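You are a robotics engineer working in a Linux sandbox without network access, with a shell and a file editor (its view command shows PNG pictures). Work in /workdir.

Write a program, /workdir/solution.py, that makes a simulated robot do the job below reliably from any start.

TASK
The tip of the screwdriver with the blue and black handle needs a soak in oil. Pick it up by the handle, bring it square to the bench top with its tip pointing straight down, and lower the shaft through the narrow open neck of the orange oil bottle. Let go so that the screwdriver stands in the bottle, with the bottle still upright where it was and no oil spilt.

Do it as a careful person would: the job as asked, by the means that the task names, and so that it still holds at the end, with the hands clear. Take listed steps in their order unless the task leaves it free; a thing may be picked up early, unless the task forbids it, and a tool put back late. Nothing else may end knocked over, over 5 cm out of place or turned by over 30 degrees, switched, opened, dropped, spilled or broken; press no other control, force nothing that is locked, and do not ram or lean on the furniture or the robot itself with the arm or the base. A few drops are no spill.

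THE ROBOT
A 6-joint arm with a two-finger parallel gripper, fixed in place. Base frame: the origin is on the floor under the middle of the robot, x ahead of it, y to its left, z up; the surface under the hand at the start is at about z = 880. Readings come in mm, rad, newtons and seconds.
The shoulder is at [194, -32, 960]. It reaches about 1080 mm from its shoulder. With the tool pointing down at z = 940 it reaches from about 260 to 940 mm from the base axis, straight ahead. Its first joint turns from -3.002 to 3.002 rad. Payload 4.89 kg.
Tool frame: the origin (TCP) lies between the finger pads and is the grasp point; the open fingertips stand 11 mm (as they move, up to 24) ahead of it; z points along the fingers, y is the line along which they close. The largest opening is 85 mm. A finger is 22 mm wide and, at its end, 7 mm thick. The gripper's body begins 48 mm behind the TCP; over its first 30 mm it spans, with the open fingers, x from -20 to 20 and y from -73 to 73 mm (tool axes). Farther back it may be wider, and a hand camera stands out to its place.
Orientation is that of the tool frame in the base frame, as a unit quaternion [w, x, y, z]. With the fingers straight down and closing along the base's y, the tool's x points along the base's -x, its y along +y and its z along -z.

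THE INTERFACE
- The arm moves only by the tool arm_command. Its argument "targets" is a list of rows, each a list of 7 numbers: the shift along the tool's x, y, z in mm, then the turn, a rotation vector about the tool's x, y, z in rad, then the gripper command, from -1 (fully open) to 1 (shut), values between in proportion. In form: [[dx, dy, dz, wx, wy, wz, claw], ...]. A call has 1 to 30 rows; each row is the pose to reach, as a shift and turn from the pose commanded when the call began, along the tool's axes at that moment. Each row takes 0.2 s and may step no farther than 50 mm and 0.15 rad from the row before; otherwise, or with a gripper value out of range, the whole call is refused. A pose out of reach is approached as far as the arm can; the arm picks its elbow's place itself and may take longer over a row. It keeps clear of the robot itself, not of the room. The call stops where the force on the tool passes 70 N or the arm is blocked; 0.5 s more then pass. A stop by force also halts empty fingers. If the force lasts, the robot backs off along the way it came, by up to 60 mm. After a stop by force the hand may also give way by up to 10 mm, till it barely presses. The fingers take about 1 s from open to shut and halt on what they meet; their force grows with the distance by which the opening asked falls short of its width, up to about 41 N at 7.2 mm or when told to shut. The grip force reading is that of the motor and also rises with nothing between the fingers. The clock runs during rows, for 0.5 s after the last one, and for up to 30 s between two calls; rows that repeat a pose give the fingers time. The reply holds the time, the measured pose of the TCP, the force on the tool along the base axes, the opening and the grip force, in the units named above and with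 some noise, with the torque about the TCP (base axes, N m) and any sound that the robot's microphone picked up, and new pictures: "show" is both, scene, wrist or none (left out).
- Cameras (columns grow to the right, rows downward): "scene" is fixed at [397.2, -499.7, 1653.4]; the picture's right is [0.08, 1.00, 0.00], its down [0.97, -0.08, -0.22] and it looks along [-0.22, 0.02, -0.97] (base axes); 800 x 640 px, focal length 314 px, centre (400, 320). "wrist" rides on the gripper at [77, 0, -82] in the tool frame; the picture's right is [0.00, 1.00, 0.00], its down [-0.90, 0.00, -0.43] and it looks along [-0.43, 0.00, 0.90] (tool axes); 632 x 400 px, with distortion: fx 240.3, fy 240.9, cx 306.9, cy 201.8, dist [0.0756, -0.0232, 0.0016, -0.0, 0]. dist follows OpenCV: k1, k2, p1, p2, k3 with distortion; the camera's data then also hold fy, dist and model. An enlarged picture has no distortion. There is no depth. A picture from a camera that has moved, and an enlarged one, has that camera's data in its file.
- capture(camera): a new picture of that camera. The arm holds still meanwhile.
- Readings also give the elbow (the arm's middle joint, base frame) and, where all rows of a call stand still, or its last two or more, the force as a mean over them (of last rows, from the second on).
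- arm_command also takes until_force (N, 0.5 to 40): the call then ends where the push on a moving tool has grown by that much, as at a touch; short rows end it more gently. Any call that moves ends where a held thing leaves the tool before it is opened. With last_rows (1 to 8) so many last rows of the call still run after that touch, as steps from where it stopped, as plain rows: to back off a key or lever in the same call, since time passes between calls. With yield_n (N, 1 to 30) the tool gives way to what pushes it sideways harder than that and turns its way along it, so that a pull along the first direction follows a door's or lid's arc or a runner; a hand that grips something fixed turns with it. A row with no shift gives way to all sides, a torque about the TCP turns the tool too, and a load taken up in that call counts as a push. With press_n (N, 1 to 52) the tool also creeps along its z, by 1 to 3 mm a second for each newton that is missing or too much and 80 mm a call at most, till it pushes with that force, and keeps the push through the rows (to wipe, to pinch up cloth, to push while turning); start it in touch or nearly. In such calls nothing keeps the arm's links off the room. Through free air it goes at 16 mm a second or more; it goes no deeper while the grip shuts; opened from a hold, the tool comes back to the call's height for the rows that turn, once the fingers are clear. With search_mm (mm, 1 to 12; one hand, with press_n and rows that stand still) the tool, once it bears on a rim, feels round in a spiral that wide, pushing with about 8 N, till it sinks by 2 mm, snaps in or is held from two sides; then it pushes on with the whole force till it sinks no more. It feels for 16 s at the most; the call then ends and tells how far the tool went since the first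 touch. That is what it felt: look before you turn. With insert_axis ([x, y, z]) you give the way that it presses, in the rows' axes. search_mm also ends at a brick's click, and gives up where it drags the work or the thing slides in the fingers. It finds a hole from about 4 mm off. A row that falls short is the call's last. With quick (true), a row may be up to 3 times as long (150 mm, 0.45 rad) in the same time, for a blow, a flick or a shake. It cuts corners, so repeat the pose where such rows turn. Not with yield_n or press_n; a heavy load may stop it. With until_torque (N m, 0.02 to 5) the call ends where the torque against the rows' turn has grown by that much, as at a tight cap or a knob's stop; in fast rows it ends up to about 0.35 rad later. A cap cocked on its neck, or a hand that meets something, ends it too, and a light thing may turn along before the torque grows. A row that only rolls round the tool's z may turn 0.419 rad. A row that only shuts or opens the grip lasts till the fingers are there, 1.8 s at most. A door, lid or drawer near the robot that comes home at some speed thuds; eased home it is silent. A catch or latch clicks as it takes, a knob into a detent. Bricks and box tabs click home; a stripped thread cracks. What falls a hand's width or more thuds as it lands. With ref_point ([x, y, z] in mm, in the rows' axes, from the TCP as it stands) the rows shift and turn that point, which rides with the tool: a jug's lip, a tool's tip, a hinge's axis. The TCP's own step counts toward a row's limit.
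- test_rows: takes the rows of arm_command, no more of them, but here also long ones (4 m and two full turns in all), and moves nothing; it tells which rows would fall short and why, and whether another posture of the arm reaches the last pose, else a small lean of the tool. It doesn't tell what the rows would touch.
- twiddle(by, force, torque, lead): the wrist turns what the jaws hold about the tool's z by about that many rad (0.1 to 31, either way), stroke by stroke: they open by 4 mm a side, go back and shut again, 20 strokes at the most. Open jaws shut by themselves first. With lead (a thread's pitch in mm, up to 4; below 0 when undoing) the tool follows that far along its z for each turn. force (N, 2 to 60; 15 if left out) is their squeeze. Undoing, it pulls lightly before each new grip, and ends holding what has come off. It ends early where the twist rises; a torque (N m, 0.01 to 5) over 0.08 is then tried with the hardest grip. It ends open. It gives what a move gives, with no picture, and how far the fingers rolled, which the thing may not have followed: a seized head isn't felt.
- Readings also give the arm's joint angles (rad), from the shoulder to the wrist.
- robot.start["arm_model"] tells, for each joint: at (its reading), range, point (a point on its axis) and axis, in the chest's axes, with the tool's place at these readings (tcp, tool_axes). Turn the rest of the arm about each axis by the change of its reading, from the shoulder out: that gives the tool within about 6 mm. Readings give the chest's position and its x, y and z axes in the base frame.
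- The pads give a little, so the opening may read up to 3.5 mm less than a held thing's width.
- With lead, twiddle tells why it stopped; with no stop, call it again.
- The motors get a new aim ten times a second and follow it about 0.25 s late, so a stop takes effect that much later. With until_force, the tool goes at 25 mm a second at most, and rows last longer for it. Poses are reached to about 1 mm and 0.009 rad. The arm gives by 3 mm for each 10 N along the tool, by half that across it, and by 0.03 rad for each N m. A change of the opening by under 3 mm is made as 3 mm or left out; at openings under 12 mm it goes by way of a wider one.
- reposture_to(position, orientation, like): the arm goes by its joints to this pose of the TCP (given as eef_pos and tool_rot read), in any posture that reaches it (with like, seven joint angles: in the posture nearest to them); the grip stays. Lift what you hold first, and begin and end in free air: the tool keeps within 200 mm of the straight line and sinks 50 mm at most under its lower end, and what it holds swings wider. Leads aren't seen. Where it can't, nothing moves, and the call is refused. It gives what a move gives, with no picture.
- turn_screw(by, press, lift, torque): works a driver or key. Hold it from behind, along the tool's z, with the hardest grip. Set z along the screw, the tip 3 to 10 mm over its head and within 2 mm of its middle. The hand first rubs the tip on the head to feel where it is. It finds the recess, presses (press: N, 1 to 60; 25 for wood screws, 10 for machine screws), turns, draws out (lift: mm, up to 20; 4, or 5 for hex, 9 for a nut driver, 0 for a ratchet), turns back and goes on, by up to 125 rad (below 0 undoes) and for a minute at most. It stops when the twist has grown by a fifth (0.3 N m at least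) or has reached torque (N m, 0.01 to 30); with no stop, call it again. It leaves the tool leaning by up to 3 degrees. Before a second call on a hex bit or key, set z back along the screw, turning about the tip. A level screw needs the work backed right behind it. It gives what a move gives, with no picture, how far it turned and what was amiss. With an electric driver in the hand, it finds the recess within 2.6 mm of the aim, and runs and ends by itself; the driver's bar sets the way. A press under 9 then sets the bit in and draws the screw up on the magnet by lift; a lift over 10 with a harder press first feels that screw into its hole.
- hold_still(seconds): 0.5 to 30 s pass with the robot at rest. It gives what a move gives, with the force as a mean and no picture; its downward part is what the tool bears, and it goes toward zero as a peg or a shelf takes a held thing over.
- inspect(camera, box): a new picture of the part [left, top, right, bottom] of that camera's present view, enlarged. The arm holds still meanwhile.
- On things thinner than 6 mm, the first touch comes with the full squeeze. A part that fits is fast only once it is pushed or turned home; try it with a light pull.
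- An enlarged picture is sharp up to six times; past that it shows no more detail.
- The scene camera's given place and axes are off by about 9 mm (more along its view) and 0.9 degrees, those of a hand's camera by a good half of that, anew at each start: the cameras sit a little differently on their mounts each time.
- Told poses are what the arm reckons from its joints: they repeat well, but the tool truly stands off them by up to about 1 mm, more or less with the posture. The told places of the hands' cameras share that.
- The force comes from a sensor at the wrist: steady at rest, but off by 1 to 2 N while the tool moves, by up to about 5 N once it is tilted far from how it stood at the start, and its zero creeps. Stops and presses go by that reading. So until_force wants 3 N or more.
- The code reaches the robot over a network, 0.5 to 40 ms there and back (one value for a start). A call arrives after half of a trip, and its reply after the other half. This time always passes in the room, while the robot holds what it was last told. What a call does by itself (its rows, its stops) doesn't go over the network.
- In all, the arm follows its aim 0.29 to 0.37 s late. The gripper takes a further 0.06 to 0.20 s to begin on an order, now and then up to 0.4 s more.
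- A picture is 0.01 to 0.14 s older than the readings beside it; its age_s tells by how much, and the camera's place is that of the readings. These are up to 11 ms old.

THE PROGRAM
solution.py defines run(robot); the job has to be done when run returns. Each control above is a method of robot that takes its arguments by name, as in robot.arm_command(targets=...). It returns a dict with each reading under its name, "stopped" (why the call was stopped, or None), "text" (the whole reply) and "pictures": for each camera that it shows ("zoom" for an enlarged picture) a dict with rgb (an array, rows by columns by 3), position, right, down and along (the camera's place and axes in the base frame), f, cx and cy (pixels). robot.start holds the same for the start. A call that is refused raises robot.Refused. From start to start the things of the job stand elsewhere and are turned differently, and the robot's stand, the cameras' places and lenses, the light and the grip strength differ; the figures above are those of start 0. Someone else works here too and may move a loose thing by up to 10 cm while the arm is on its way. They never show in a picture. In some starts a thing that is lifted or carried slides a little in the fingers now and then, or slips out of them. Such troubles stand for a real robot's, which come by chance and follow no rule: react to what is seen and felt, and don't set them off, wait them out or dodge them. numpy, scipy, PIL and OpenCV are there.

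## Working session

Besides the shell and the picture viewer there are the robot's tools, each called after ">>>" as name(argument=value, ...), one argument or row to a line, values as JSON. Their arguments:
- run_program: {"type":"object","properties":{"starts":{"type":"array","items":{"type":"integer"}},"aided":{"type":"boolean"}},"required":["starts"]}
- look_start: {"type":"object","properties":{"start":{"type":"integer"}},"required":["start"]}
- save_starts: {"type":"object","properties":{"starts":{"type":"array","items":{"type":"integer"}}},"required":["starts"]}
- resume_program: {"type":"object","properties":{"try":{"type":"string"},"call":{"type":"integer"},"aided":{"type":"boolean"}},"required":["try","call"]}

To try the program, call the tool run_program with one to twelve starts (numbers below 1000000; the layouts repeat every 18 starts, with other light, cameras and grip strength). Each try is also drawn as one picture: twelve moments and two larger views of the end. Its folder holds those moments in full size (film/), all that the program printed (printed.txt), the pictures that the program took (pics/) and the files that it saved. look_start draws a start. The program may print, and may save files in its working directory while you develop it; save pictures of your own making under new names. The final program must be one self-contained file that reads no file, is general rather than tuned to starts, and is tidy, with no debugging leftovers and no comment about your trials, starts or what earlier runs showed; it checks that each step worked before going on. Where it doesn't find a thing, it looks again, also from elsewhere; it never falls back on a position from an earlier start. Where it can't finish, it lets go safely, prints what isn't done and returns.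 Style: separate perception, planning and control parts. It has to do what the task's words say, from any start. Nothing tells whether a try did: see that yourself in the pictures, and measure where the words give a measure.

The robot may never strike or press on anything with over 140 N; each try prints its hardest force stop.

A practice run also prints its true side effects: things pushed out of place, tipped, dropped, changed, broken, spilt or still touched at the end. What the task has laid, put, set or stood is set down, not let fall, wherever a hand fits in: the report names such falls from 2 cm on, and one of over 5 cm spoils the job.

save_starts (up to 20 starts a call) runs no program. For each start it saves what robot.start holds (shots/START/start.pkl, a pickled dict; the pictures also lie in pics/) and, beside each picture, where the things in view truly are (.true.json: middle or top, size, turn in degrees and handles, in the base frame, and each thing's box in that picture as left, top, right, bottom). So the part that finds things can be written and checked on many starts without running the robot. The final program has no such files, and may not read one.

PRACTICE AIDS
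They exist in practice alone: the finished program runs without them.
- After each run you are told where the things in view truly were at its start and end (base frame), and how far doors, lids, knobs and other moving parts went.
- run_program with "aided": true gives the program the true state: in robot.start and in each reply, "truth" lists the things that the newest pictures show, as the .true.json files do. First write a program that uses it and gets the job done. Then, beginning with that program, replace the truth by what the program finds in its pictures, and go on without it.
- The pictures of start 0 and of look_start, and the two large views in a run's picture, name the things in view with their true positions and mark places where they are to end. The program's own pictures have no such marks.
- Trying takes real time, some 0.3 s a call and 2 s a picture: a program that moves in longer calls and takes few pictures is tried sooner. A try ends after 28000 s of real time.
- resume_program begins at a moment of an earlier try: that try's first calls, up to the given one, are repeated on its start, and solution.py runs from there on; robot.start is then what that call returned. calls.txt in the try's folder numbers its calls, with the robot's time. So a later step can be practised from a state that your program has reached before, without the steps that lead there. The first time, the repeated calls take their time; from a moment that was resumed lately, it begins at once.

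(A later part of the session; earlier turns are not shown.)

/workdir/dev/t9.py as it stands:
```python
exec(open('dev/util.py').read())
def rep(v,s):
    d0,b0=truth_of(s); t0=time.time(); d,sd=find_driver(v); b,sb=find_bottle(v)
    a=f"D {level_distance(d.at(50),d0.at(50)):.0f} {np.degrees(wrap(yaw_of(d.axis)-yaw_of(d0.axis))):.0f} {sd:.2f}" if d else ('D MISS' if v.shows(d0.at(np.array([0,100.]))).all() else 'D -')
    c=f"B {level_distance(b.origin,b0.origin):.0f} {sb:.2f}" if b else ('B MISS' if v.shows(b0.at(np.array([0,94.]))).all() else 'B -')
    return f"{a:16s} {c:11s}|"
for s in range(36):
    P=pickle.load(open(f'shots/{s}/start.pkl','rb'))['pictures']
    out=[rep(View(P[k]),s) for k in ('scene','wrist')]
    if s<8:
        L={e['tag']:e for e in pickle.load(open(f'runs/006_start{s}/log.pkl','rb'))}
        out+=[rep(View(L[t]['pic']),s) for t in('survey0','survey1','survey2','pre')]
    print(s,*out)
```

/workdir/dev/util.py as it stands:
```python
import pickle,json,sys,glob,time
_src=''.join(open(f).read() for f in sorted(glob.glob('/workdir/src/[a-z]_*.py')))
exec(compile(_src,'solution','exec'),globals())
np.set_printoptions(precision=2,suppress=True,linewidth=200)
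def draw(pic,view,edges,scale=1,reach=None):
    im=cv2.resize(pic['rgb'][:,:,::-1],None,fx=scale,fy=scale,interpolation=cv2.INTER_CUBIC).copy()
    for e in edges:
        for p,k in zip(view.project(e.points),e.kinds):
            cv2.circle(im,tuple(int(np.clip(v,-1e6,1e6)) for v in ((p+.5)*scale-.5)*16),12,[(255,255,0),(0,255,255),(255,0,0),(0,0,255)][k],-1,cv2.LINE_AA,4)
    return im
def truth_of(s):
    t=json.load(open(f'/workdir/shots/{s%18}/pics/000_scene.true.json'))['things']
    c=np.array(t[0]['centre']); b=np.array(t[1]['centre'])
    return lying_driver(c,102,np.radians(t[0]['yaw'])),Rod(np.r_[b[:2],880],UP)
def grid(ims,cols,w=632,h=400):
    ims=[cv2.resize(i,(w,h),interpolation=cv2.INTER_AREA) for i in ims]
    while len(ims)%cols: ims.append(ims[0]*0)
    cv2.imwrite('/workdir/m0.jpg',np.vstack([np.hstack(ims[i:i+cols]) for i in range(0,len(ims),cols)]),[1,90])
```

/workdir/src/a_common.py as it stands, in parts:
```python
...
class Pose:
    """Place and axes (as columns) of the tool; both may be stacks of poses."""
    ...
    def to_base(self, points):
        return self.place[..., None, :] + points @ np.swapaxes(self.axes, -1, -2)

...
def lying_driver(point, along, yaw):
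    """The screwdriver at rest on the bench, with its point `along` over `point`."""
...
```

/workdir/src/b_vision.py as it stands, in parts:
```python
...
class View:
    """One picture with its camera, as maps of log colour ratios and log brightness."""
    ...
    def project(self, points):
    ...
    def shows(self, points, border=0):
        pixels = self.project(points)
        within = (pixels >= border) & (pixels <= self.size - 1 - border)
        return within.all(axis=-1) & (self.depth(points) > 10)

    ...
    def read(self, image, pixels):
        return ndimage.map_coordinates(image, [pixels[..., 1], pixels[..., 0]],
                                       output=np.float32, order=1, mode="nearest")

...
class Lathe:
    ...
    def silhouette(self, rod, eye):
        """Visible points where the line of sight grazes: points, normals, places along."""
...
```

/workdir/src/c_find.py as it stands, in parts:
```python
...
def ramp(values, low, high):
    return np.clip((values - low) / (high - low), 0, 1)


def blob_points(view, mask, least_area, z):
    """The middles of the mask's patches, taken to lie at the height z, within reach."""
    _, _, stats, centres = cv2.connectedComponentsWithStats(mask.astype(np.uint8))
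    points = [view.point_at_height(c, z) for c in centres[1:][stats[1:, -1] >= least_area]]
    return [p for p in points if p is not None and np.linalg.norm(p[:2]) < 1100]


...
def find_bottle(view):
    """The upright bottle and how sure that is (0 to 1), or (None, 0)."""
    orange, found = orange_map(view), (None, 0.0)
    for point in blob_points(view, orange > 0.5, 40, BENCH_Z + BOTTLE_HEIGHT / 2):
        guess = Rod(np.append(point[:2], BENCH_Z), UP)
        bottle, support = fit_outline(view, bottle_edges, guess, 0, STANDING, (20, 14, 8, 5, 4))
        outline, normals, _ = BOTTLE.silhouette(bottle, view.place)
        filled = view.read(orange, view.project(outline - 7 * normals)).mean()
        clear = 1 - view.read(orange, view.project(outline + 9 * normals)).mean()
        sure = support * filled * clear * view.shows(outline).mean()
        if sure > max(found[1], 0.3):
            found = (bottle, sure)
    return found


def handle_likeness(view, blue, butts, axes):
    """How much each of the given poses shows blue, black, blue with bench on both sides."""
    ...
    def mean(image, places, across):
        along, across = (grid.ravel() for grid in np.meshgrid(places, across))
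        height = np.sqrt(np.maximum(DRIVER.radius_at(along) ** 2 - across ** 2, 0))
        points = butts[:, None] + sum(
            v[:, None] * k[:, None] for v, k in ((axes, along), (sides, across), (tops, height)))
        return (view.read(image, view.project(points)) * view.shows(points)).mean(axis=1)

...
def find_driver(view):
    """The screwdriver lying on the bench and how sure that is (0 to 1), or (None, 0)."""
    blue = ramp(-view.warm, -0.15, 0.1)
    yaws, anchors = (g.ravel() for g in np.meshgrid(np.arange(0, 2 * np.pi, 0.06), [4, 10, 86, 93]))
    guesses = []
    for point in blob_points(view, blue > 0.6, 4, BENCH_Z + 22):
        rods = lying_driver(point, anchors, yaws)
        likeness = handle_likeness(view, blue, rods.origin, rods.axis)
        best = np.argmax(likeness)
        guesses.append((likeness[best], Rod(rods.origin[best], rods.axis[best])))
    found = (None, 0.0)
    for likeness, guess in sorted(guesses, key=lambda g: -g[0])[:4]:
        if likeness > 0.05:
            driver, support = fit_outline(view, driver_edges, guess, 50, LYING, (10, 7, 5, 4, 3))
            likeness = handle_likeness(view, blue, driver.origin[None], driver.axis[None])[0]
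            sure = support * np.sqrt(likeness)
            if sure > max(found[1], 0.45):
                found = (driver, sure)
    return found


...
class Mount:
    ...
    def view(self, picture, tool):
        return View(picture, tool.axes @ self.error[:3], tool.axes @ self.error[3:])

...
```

View /workdir/m0.jpg

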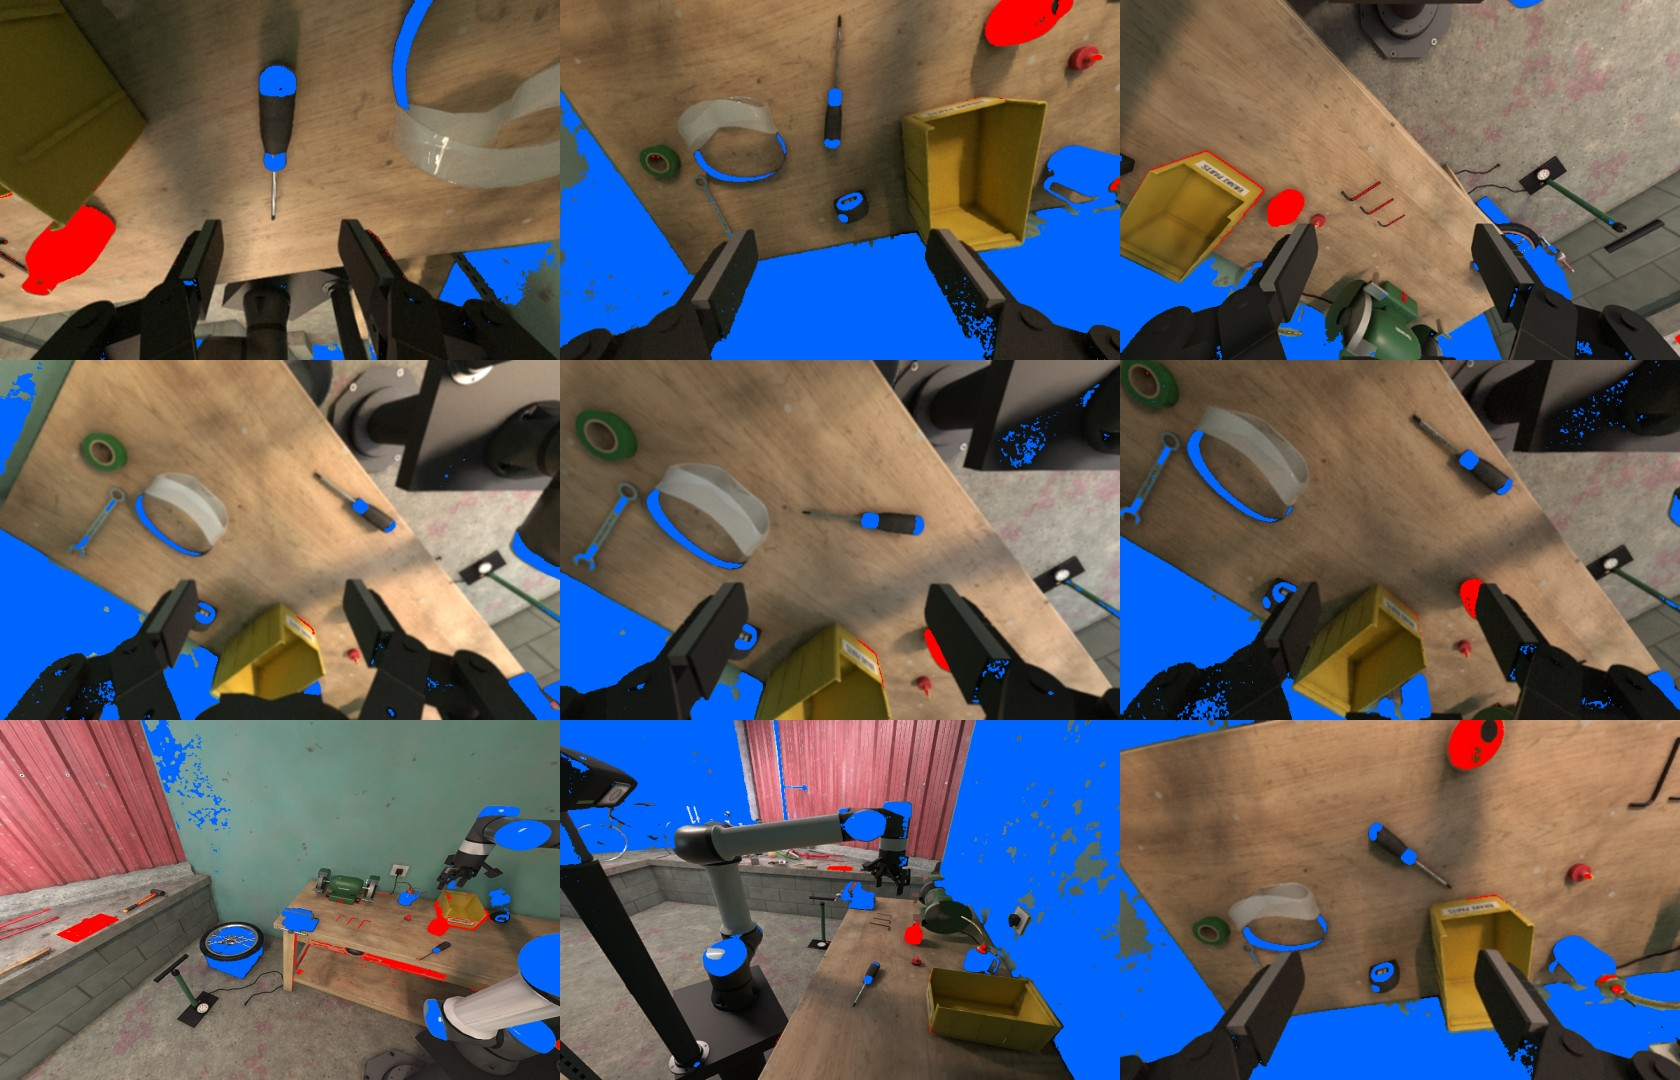

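```bash
cd /workdir && python - <<'EOF'
s=open('/workdir/src/c_find.py').read()
s=s.replace('''        outline, normals, _ = BOTTLE.silhouette(bottle, view.place)
        filled = view.read(orange, view.project(outline - 7 * normals)).mean()
        clear = 1 - view.read(orange, view.project(outline + 9 * normals)).mean()
        sure = support * filled * clear * view.shows(outline).mean()
        if sure > max(found[1], 0.3):
''','''        outline, normals, along = BOTTLE.silhouette(bottle, view.place)
        outline, normals = (part[along < NECK_BOTTOM - 8] for part in (outline, normals))
        filled = view.read(orange, view.project(outline - 7 * normals)) * view.shows(outline)
        clear = 1 - view.read(orange, view.project(outline + 9 * normals))
        sure = np.sqrt(support) * np.mean(filled * clear) if support else 0.0
        if sure > max(found[1], 0.45):
''')
a=s.index('    blue = ramp(-view.warm'); b=s.index('    found = (None, 0.0)\n    for likeness')
s=s[:a]+'''    blue = ramp(-view.warm, -0.15, 0.1) * ramp(-view.yellow, -0.05, 0.05)
    guesses = []
    for point in blob_points(view, blue > 0.6, 4, BENCH_Z + 22):
        for anchors in ([2, 7, 12], [84, 90, 96, 102]):       # the patch is the butt or the collar
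            yaws, anchors = (g.ravel() for g in np.meshgrid(np.arange(0, 2 * np.pi, 0.06), anchors))
            rods = lying_driver(point, anchors, yaws)
            likeness = handle_likeness(view, blue, rods.origin, rods.axis)
            best = np.argmax(likeness)
            guesses.append((likeness[best], Rod(rods.origin[best], rods.axis[best])))
'''+s[b:]
s=s.replace("key=lambda g: -g[0])[:4]","key=lambda g: -g[0])[:6]").replace("if likeness > 0.05:","if likeness > 0.03:").replace("(10, 7, 5, 4, 3))","(12, 9, 7, 5, 4, 3))").replace("if sure > max(found[1], 0.45):\n                found = (driver","if sure > max(found[1], 0.5):\n                found = (driver")
open('/workdir/src/c_find.py','w').write(s)
EOF
time python dev/t9.py
```

```text
0 D 10 -1 1.00     B 10 0.82  | D 5 0 0.98       B 10 0.90  | D 5 -3 0.83      B 4 0.85   | D 1 -0 0.98      B 7 0.69   | D 3 -0 0.98      B 8 0.56   | D 5 -1 0.89      B 8 0.72   |
1 D 27 1 1.00      B 31 0.92  | D -              B 13 0.74  | D -              B 9 0.89   | D 9 0 0.97       B 11 0.72  | D 9 -0 0.93      B -        | D 9 0 0.92       B -        |
2 D 27 1 0.95      B 28 0.87  | D 4 -1 0.98      B 3 0.84   | D -              B 5 0.79   | D 4 -1 0.97      B 3 0.82   | D 3 -1 0.97      B 2 0.91   | D 2 -1 0.95      B -        |
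3 D MISS           B MISS     | D 6 0 0.98       B 4 0.90   | D 9 -0 0.63      B 5 0.87   | D 7 0 0.98       B 3 0.85   | D 6 0 0.96       B 2 0.88   | D 6 -0 0.93      B -        |
4 D 9 0 0.67       B 13 0.76  | D 5 0 0.98       B 4 0.82   | D 4 0 0.98       B 2 0.77   | D 4 0 0.99       B 6 0.75   | D 4 -0 0.92      B 7 0.51   | D 6 1 0.87       B -        |
5 D 8 -2 0.92      B 5 0.74   | D 974 6 0.51     B 2 0.89   | D -              B 1 0.77   | D 5 -1 0.95      B 4 0.72   | D 3 -0 0.94      B -        | D 3 -1 0.90      B -        |
6 D 12 -176 0.65   B 14 0.75  | D 7 -0 0.99      B 5 0.76   | D -              B 6 0.81   | D 7 -1 0.99      B 5 0.77   | D 6 -1 1.00      B MISS     | D 6 -0 0.96      B -        |
7 D 15 1 0.93      B 12 0.91  | D 3 1 0.96       B 5 0.78   | D 5 1 0.98       B 5 0.92   | D 4 1 0.97       B 5 0.83   | D 5 1 0.96       B 9 0.51   | D 4 0 0.80       B 7 0.78   |
8 D 15 1 0.91      B 11 0.79  | D -              B 6 0.72   |
9 D 16 -1 0.99     B 24 0.91  | D -              B 8 0.80   |
10 D 20 -176 0.52   B 12 0.96  | D -              B 6 0.89   |
11 D 17 0 0.68      B 8 0.83   | D 6 0 0.77       B MISS     |
12 D 7 -1 1.00      B 8 0.79   | D -              B 7 0.87   |
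13 D 17 0 0.96      B 18 0.72  | D -              B 10 0.90  |
14 D 4 -1 0.84      B 8 0.74   | D 4 -0 0.88      B MISS     |
15 D 10 175 0.71    B 19 0.70  | D 5 -1 0.96      B MISS     |
16 D 10 -1 0.99     B 19 0.74  | D -              B 8 0.73   |
17 D 9 0 0.87       B 12 0.66  | D 10 -1 0.96     B MISS     |
18 D 9 0 1.00       B 11 0.76  | D 7 -1 0.97      B 5 0.96   |
19 D 11 -0 0.98     B 21 0.76  | D 5 -2 0.89      B 5 0.80   |
20 D 19 -1 0.86     B 27 0.82  | D 15 -1 0.99     B 7 0.86   |
21 D 27 179 0.77    B 30 0.77  | D 9 -1 0.98      B 10 0.69  |
22 D 22 -0 0.95     B 27 0.76  | D 18 -0 0.70     B 16 0.90  |
23 D 9 -0 0.89      B 12 0.71  | D -              B 12 0.74  |
24 D 12 -177 0.66   B 16 0.80  | D 5 -1 0.98      B 3 0.90   |
25 D 6 -0 0.98      B 7 0.66   | D 2 1 0.94       B 9 0.85   |
26 D 6 0 0.97       B 18 0.85  | D 6 0 0.94       B 11 0.75  |
27 D 15 -1 1.00     B 14 0.86  | D -              B 4 0.73   |
28 D 7 0 0.94       B 5 0.95   | D -              B 10 0.67  |
29 D 5 0 0.98       B 8 0.74   | D 6 0 0.89       B MISS     |
30 D 6 0 0.89       B 18 0.74  | D -              B 5 0.78   |
31 D 22 -1 0.98     B 23 0.80  | D 4 0 0.92       B MISS     |
32 D 6 -0 0.99      B 6 0.85   | D -              B 6 0.46   |
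33 D 13 0 0.90      B 16 0.82  | D -              B 8 0.78   |
34 D 11 -1 0.96     B 6 0.85   | D -              B -        |
35 D 9 0 0.90       B 16 0.76  | D -              B 6 0.72   |
real	0m38.524s
user	0m38.500s
sys	0m0.242s
```

```bash
cd /workdir && cat > dev/t11.py <<'EOF'
exec(open('dev/util.py').read())
ims=[]
for run,tag in (('002_start0','hand_scene'),('002_start0','scene_hand'),('006_start1','end_s'),('006_start3','end_s'),('006_start4','end_s'),('006_start7','end_s')):
    e={e['tag']:e for e in pickle.load(open(f'runs/{run}/log.pkl','rb'))}[tag]; v=View(e['pic']); tool=Pose(e['p'],e['R'])
    k=1 if tag!='end_s' else 5
    im=cv2.resize(e['pic']['rgb'][:,:,::-1],None,fx=k,fy=k,interpolation=cv2.INTER_CUBIC); im=(255*(im/255.)**.6).astype('u1')
    C=np.array(list(itertools.product((63,98),(-45,45),(-117,-85))),float); px=((v.project(tool.to_base(C))+.5)*k).astype(int)
    for i,j in itertools.combinations(range(8),2):
        if (C[i]!=C[j]).sum()==1: cv2.line(im,tuple(map(int,px[i])),tuple(map(int,px[j])),(0,0,255))
    if k>1:
        c=(v.project(tool.to_base(np.array([[0,0,-100.]])))[0]*k).astype(int); im=np.pad(im,((600,600),(600,600),(0,0)))[c[1]+300:c[1]+900,c[0]+225:c[0]+975]
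    ims.append(im)
grid(ims,3,560,448)
EOF
python dev/t11.py
```

```text
(no output)
```

View /workdir/m0.jpg

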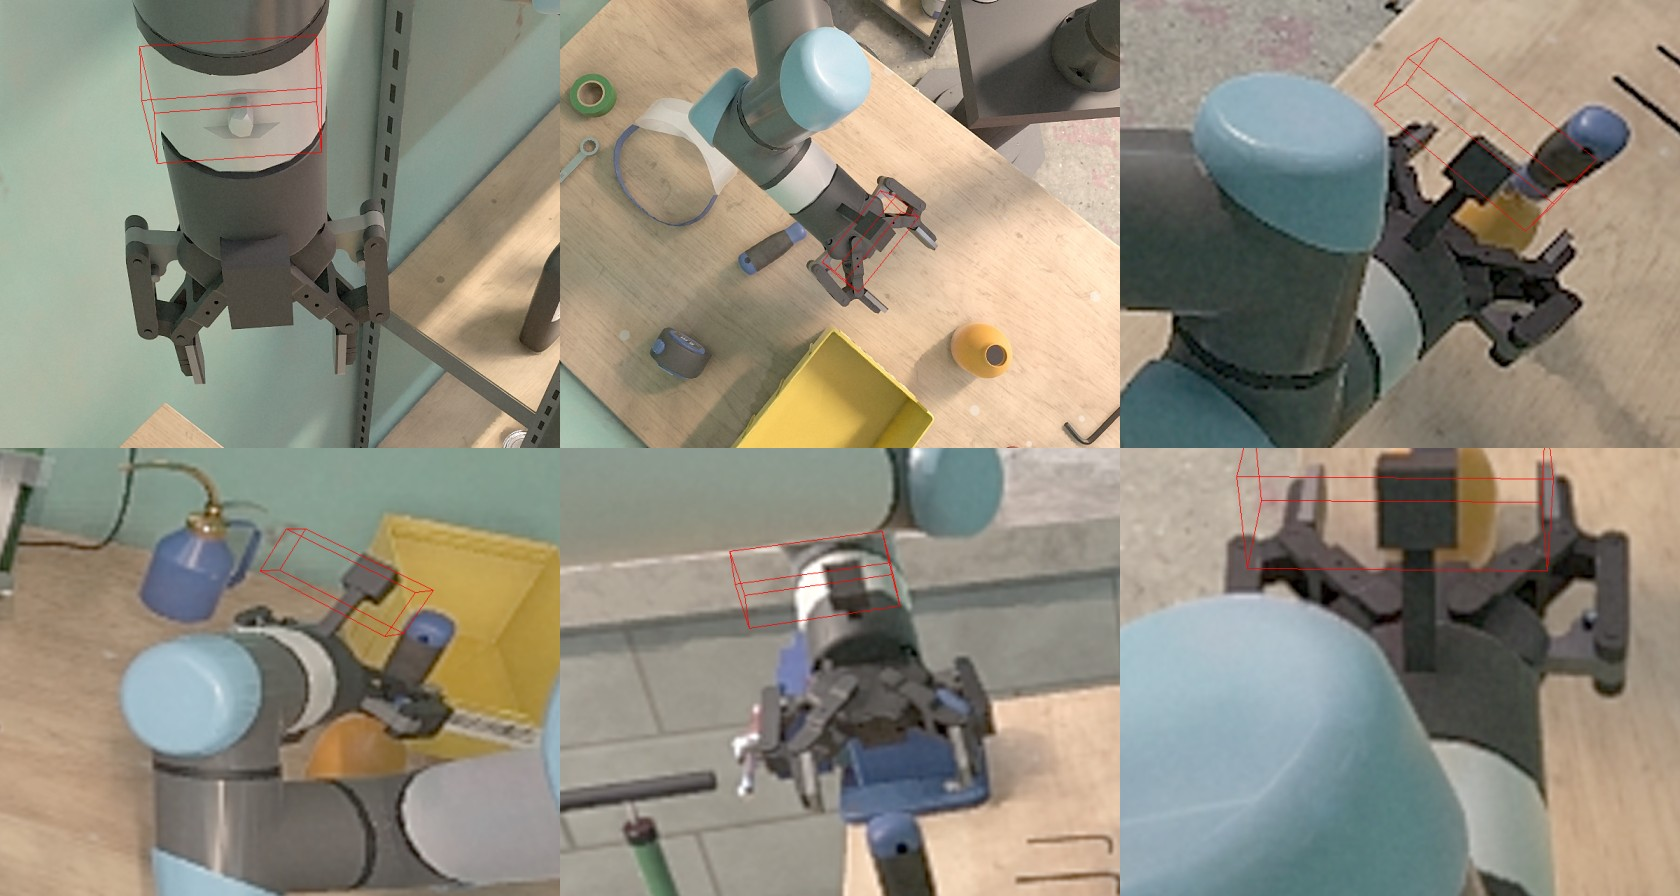

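```bash
cd /workdir && for r in 006_start2 006_start5 006_start6 007_start2 007_start5 007_start6 008_start24; do echo == $r; grep -E "^(follow|grip|go)|left the tool|slip|lost|drop" runs/$r/notes.txt | cut -c1-130 | awk '/grip 3/{f=1} f' | grep -E "grip 3|left|0\.0$|follow" | head -12; done; cat dev/ex5.py | tail -30
```

```text
== 006_start2
== 006_start5
== 006_start6
== 007_start2
grip 33.6 41.1 [0.5, -0.1, 1.0] [-0.01, 0.09, 0.01]
grip 33.6 41.6 [0.4, -0.5, 0.9] [0.05, 0.07, -0.01]
follow 34.7 [407.5, -268.6, 985.9] None 61.6 None
grip 33.2 40.9 [0.3, -0.2, 0.6] [0.02, 0.04, 0.0]
grip 33.2 41.7 [0.4, 0.2, 0.9] [-0.04, 0.05, 0.02]
follow 60.5 [405.9, -269.8, 985.6] None 61.6 None
grip 33.2 42.3 [0.0, -0.9, 0.1] [0.03, 0.03, 0.01]
grip 33.2 41.7 [-0.1, -0.5, 0.4] [-0.01, 0.03, 0.01]
== 007_start5
grip 33.7 31.8 [-0.3, 0.7, 0.9] [-0.12, -0.01, 0.0]
grip 33.7 31.9 [-0.3, 0.5, 1.0] [-0.09, -0.02, 0.0]
follow 25.4 [49.8, -532.8, 985.9] None 62.2 None
grip 33.7 32.0 [-0.5, 0.5, 1.0] [-0.05, -0.02, 0.03]
grip 33.7 31.8 [-0.6, 0.4, 1.2] [-0.04, -0.02, 0.02]
follow 50.4 [50.1, -534.8, 985.0] None 61.4 None
grip 33.7 31.0 [0.1, 0.5, 1.0] [-0.05, 0.06, 0.04]
grip 33.7 32.0 [-0.1, 0.3, 1.1] [-0.03, 0.02, 0.04]
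go 58.6 [50.1, -534.4, 935.8] stopped in row 3: the held thing left the tool; the commanded pose is now the measured one [-0.3, 0.
== 007_start6
grip 33.1 35.2 [-0.3, 0.4, 0.5] [-0.12, -0.09, 0.05]
grip 33.1 36.2 [-0.3, 0.2, 0.7] [-0.1, -0.09, 0.05]
follow 23.8 [450.5, -204.5, 985.5] None 62.4 None
grip 33.5 35.6 [-1.2, 0.3, -0.1] [-0.08, -0.06, -0.01]
grip 33.5 35.3 [-0.9, 0.6, -0.6] [-0.14, -0.04, 0.0]
follow 48.9 [450.7, -203.7, 985.4] None 62.4 None
grip 33.5 35.8 [-0.6, 0.4, 0.3] [-0.08, -0.06, 0.02]
grip 33.5 35.5 [-0.4, 0.7, 0.4] [-0.13, -0.05, 0.03]
== 008_start24
grip 33.2 28.1 [0.0, 0.9, -0.5] [-0.12, 0.01, 0.02]
grip 33.2 28.6 [-0.2, 1.0, -0.6] [-0.16, 0.0, 0.03]
follow 22.3 [452.8, -216.4, 985.9] None 61.9 None
grip 33.2 28.6 [-1.6, -0.1, 0.1] [0.06, -0.23, 0.03]
grip 33.2 28.9 [-1.5, 0.0, -0.1] [0.06, -0.2, 0.02]
follow 48.5 [453.2, -217.1, 986.1] None 62.4 None
grip 33.2 29.4 [-1.5, 1.0, 0.1] [-0.05, -0.19, 0.01]
grip 33.2 29.2 [-1.4, 0.8, 0.3] [-0.04, -0.18, 0.03]
def follow(a,K,p1,q1,step=30,dq=.1,**kw):
    q0=joints(a); p0=a.p
    n=int(max(2,np.linalg.norm(p1-p0)/step,np.abs(q1-q0).max()/dq,np.linalg.norm((q1-q0)[3:])/dq))+1
    poses=[(p0+(p1-p0)*t,K.forward(q0+(q1-q0)*t)[1]) for t in np.linspace(0,1,n+1)[1:]]
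    for i in range(0,n,20):
        rows=[[*map(float,a.R.T@(p-a.p)),*map(float,turn_vector(a.R.T@R)),a.claw] for p,R in poses[i:i+20]]
        a.last=a.r.arm_command(targets=rows,**kw)
        print('follow',a.last['t'],a.last['eef_pos'],a.last['stopped'],a.last['opening'],a.last.get('sound'))
        if a.claw>0: a.snap('carry')
        if a.last['stopped']: print(a.last['text']); return False
    return True

def run(robot):
    a=Arm(robot); K=Kinematics(robot.start); T={t['name']:t for t in robot.start['truth']}
    def brief(tag):
        r=robot.capture(camera='wrist')
        for t in r['truth']: T[t['name']]=t
        sd=T['cross screwdriver']; c=np.array(sd['centre']); h=np.array(sd['handles'][0]); print('  ',tag,a.last['t'],h,sd['tilt'],'in tool',np.round(a.R.T@(h-a.p),1),np.round(a.R.T@(c-h)/np.linalg.norm(c-h),3),a.last['opening'])
    for rep in range(3):
        sd=T['cross screwdriver']; h=np.array(sd['handles'][0]); yaw=np.radians(sd['yaw'])
        R=grasp_R(yaw,LEAN); g=np.r_[h[:2],906]; a.claw=1-2*62/85
        q=ik(K,g+[0,0,80],R); q[5]=np.clip(q[5],-3.02,3.02)
        follow(a,K,g+[0,0,80],q); a.go(g+[0,0,80],R); a.go(g,R,step=10); a.go(g,R); a.grip(1,1); a.grip(1,2); brief('closed')
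        a.go(g+[0,0,30],R,step=10); brief('lift')
        if a.last['opening']<20: a.claw=-.45; a.go(g+[0,0,80],R); brief('lost'); continue
        for k in range(3):
            a.last=robot.arm_command(targets=[[0,(20,0)[i%2],(-20,0)[i%2],0,0,0,1] for i in range(16)]); brief('shake')
            if a.last['opening']<20: break
        if a.last['opening']>20: a.go(g+[0,0,1],R,step=5)
        a.grip(-.45,2); a.go(g+[0,0,80],R); brief('down')grep: runs/006_start2/notes.txt: No such file or directory
grep: runs/006_start5/notes.txt: No such file or directory
grep: runs/006_start6/notes.txt: No such file or directory
```

```bash
cd /workdir && for r in 006_start2 006_start5 006_start6; do echo == $r; grep -E "closed|grip 3|left the|^follow|^go" runs/$r/printed.txt | cut -c1-100 | awk '/grip 3/{f=1} f' | head -7; done; for r in 007_start2 007_start5 007_start6 008_start24; do echo == $r; grep -E "closed|lift|shake|lost" runs/$r/notes.txt | awk '{printf "%s %s %s | ", $1,$2,$NF}'; echo; done
```

```text
== 006_start2
grip 34.0 42.0 [0.8, -0.1, -0.6] [0.03, 0.13, 0.0]
grip 34.0 41.1 [0.7, -0.3, -0.4] [0.05, 0.12, 0.0]
go 25.1 [410.2, -266.1, 935.4]  [0.2, -0.2, -1.6] 34.0
go 27.7 [410.5, -266.3, 1160.3]  [0.0, -0.1, -1.3] 34.0
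follow 31.8 [493.3, -94.1, 1165.1] stopped in row 17: the held thing left the tool; the commanded po
stopped in row 17: the held thing left the tool; the commanded pose is now the measured one
== 006_start5
grip 33.7 32.3 [0.0, 0.1, 0.9] [-0.06, 0.02, 0.0]
grip 33.7 32.0 [0.0, 0.2, 0.8] [-0.06, 0.01, 0.0]
go 25.0 [57.3, -541.4, 936.2] stopped in row 3: the held thing left the tool; the commanded pose is 
go 27.4 [57.0, -541.1, 1160.1]  [0.2, 0.6, 0.3] 0.0
follow 32.9 [542.4, -293.6, 1169.3] None 0.0 None
follow 33.9 [590.4, -268.9, 1170.1] None 0.0 None
go 36.7 [910.0, -181.6, 1254.2]  [0.5, -2.5, 0.5] 0.0
== 006_start6
grip 33.5 35.9 [-0.8, 0.6, 0.1] [-0.09, -0.07, 0.02]
grip 33.5 35.1 [-0.4, 0.7, 0.0] [-0.08, -0.02, 0.01]
go 22.2 [446.4, -204.9, 936.6] stopped in row 4: the held thing left the tool; the commanded pose is
go 24.7 [445.8, -203.8, 1160.4]  [-0.8, 0.9, -0.4] 0.0
follow 30.5 [633.7, -147.5, 1169.7] None 0.0 None
follow 31.8 [661.7, -139.0, 1170.3] None 0.0 None
go 35.1 [1053.5, 49.2, 1282.0]  [0.7, -0.3, 2.2] 0.0
== 007_start2
closed 15.3 33.6 | lift 16.9 33.6 | shake 20.9 33.6 | shake 24.8 32.4 | shake 28.7 31.6 | closed 41.7 33.2 | lift 43.0 33.2 | shake 46.9 32.8 | shake 50.8 32.0 | shake 54.8 32.0 | closed 67.3 33.2 | lift 68.8 33.2 | shake 72.7 32.0 | shake 76.6 32.0 | shake 80.6 32.0 | 
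== 007_start5
closed 12.5 33.7 | lift 13.8 33.7 | shake 17.6 33.7 | shake 21.0 0.0 | closed 32.0 33.7 | lift 33.2 33.7 | shake 37.1 33.7 | shake 40.9 33.7 | shake 44.8 33.7 | closed 57.2 33.7 | lift 58.6 0.0 | lost 59.7 61.0 | 
== 007_start6
closed 12.6 33.1 | lift 13.8 33.1 | shake 17.7 33.1 | shake 19.6 0.0 | closed 30.3 33.5 | lift 31.6 33.5 | shake 35.4 33.5 | shake 39.3 33.5 | shake 43.2 33.5 | closed 55.4 33.5 | lift 56.9 33.5 | shake 60.0 0.0 | 
== 008_start24
closed 13.2 33.2 | lift 14.7 33.2 | shake 18.0 0.0 | closed 29.2 33.2 | lift 30.7 33.2 | shake 34.6 33.2 | shake 38.5 33.2 | shake 42.5 33.2 | closed 55.5 33.2 | lift 56.8 33.2 | shake 60.8 33.2 | shake 64.7 31.3 | shake 65.3 0.0 | 
```

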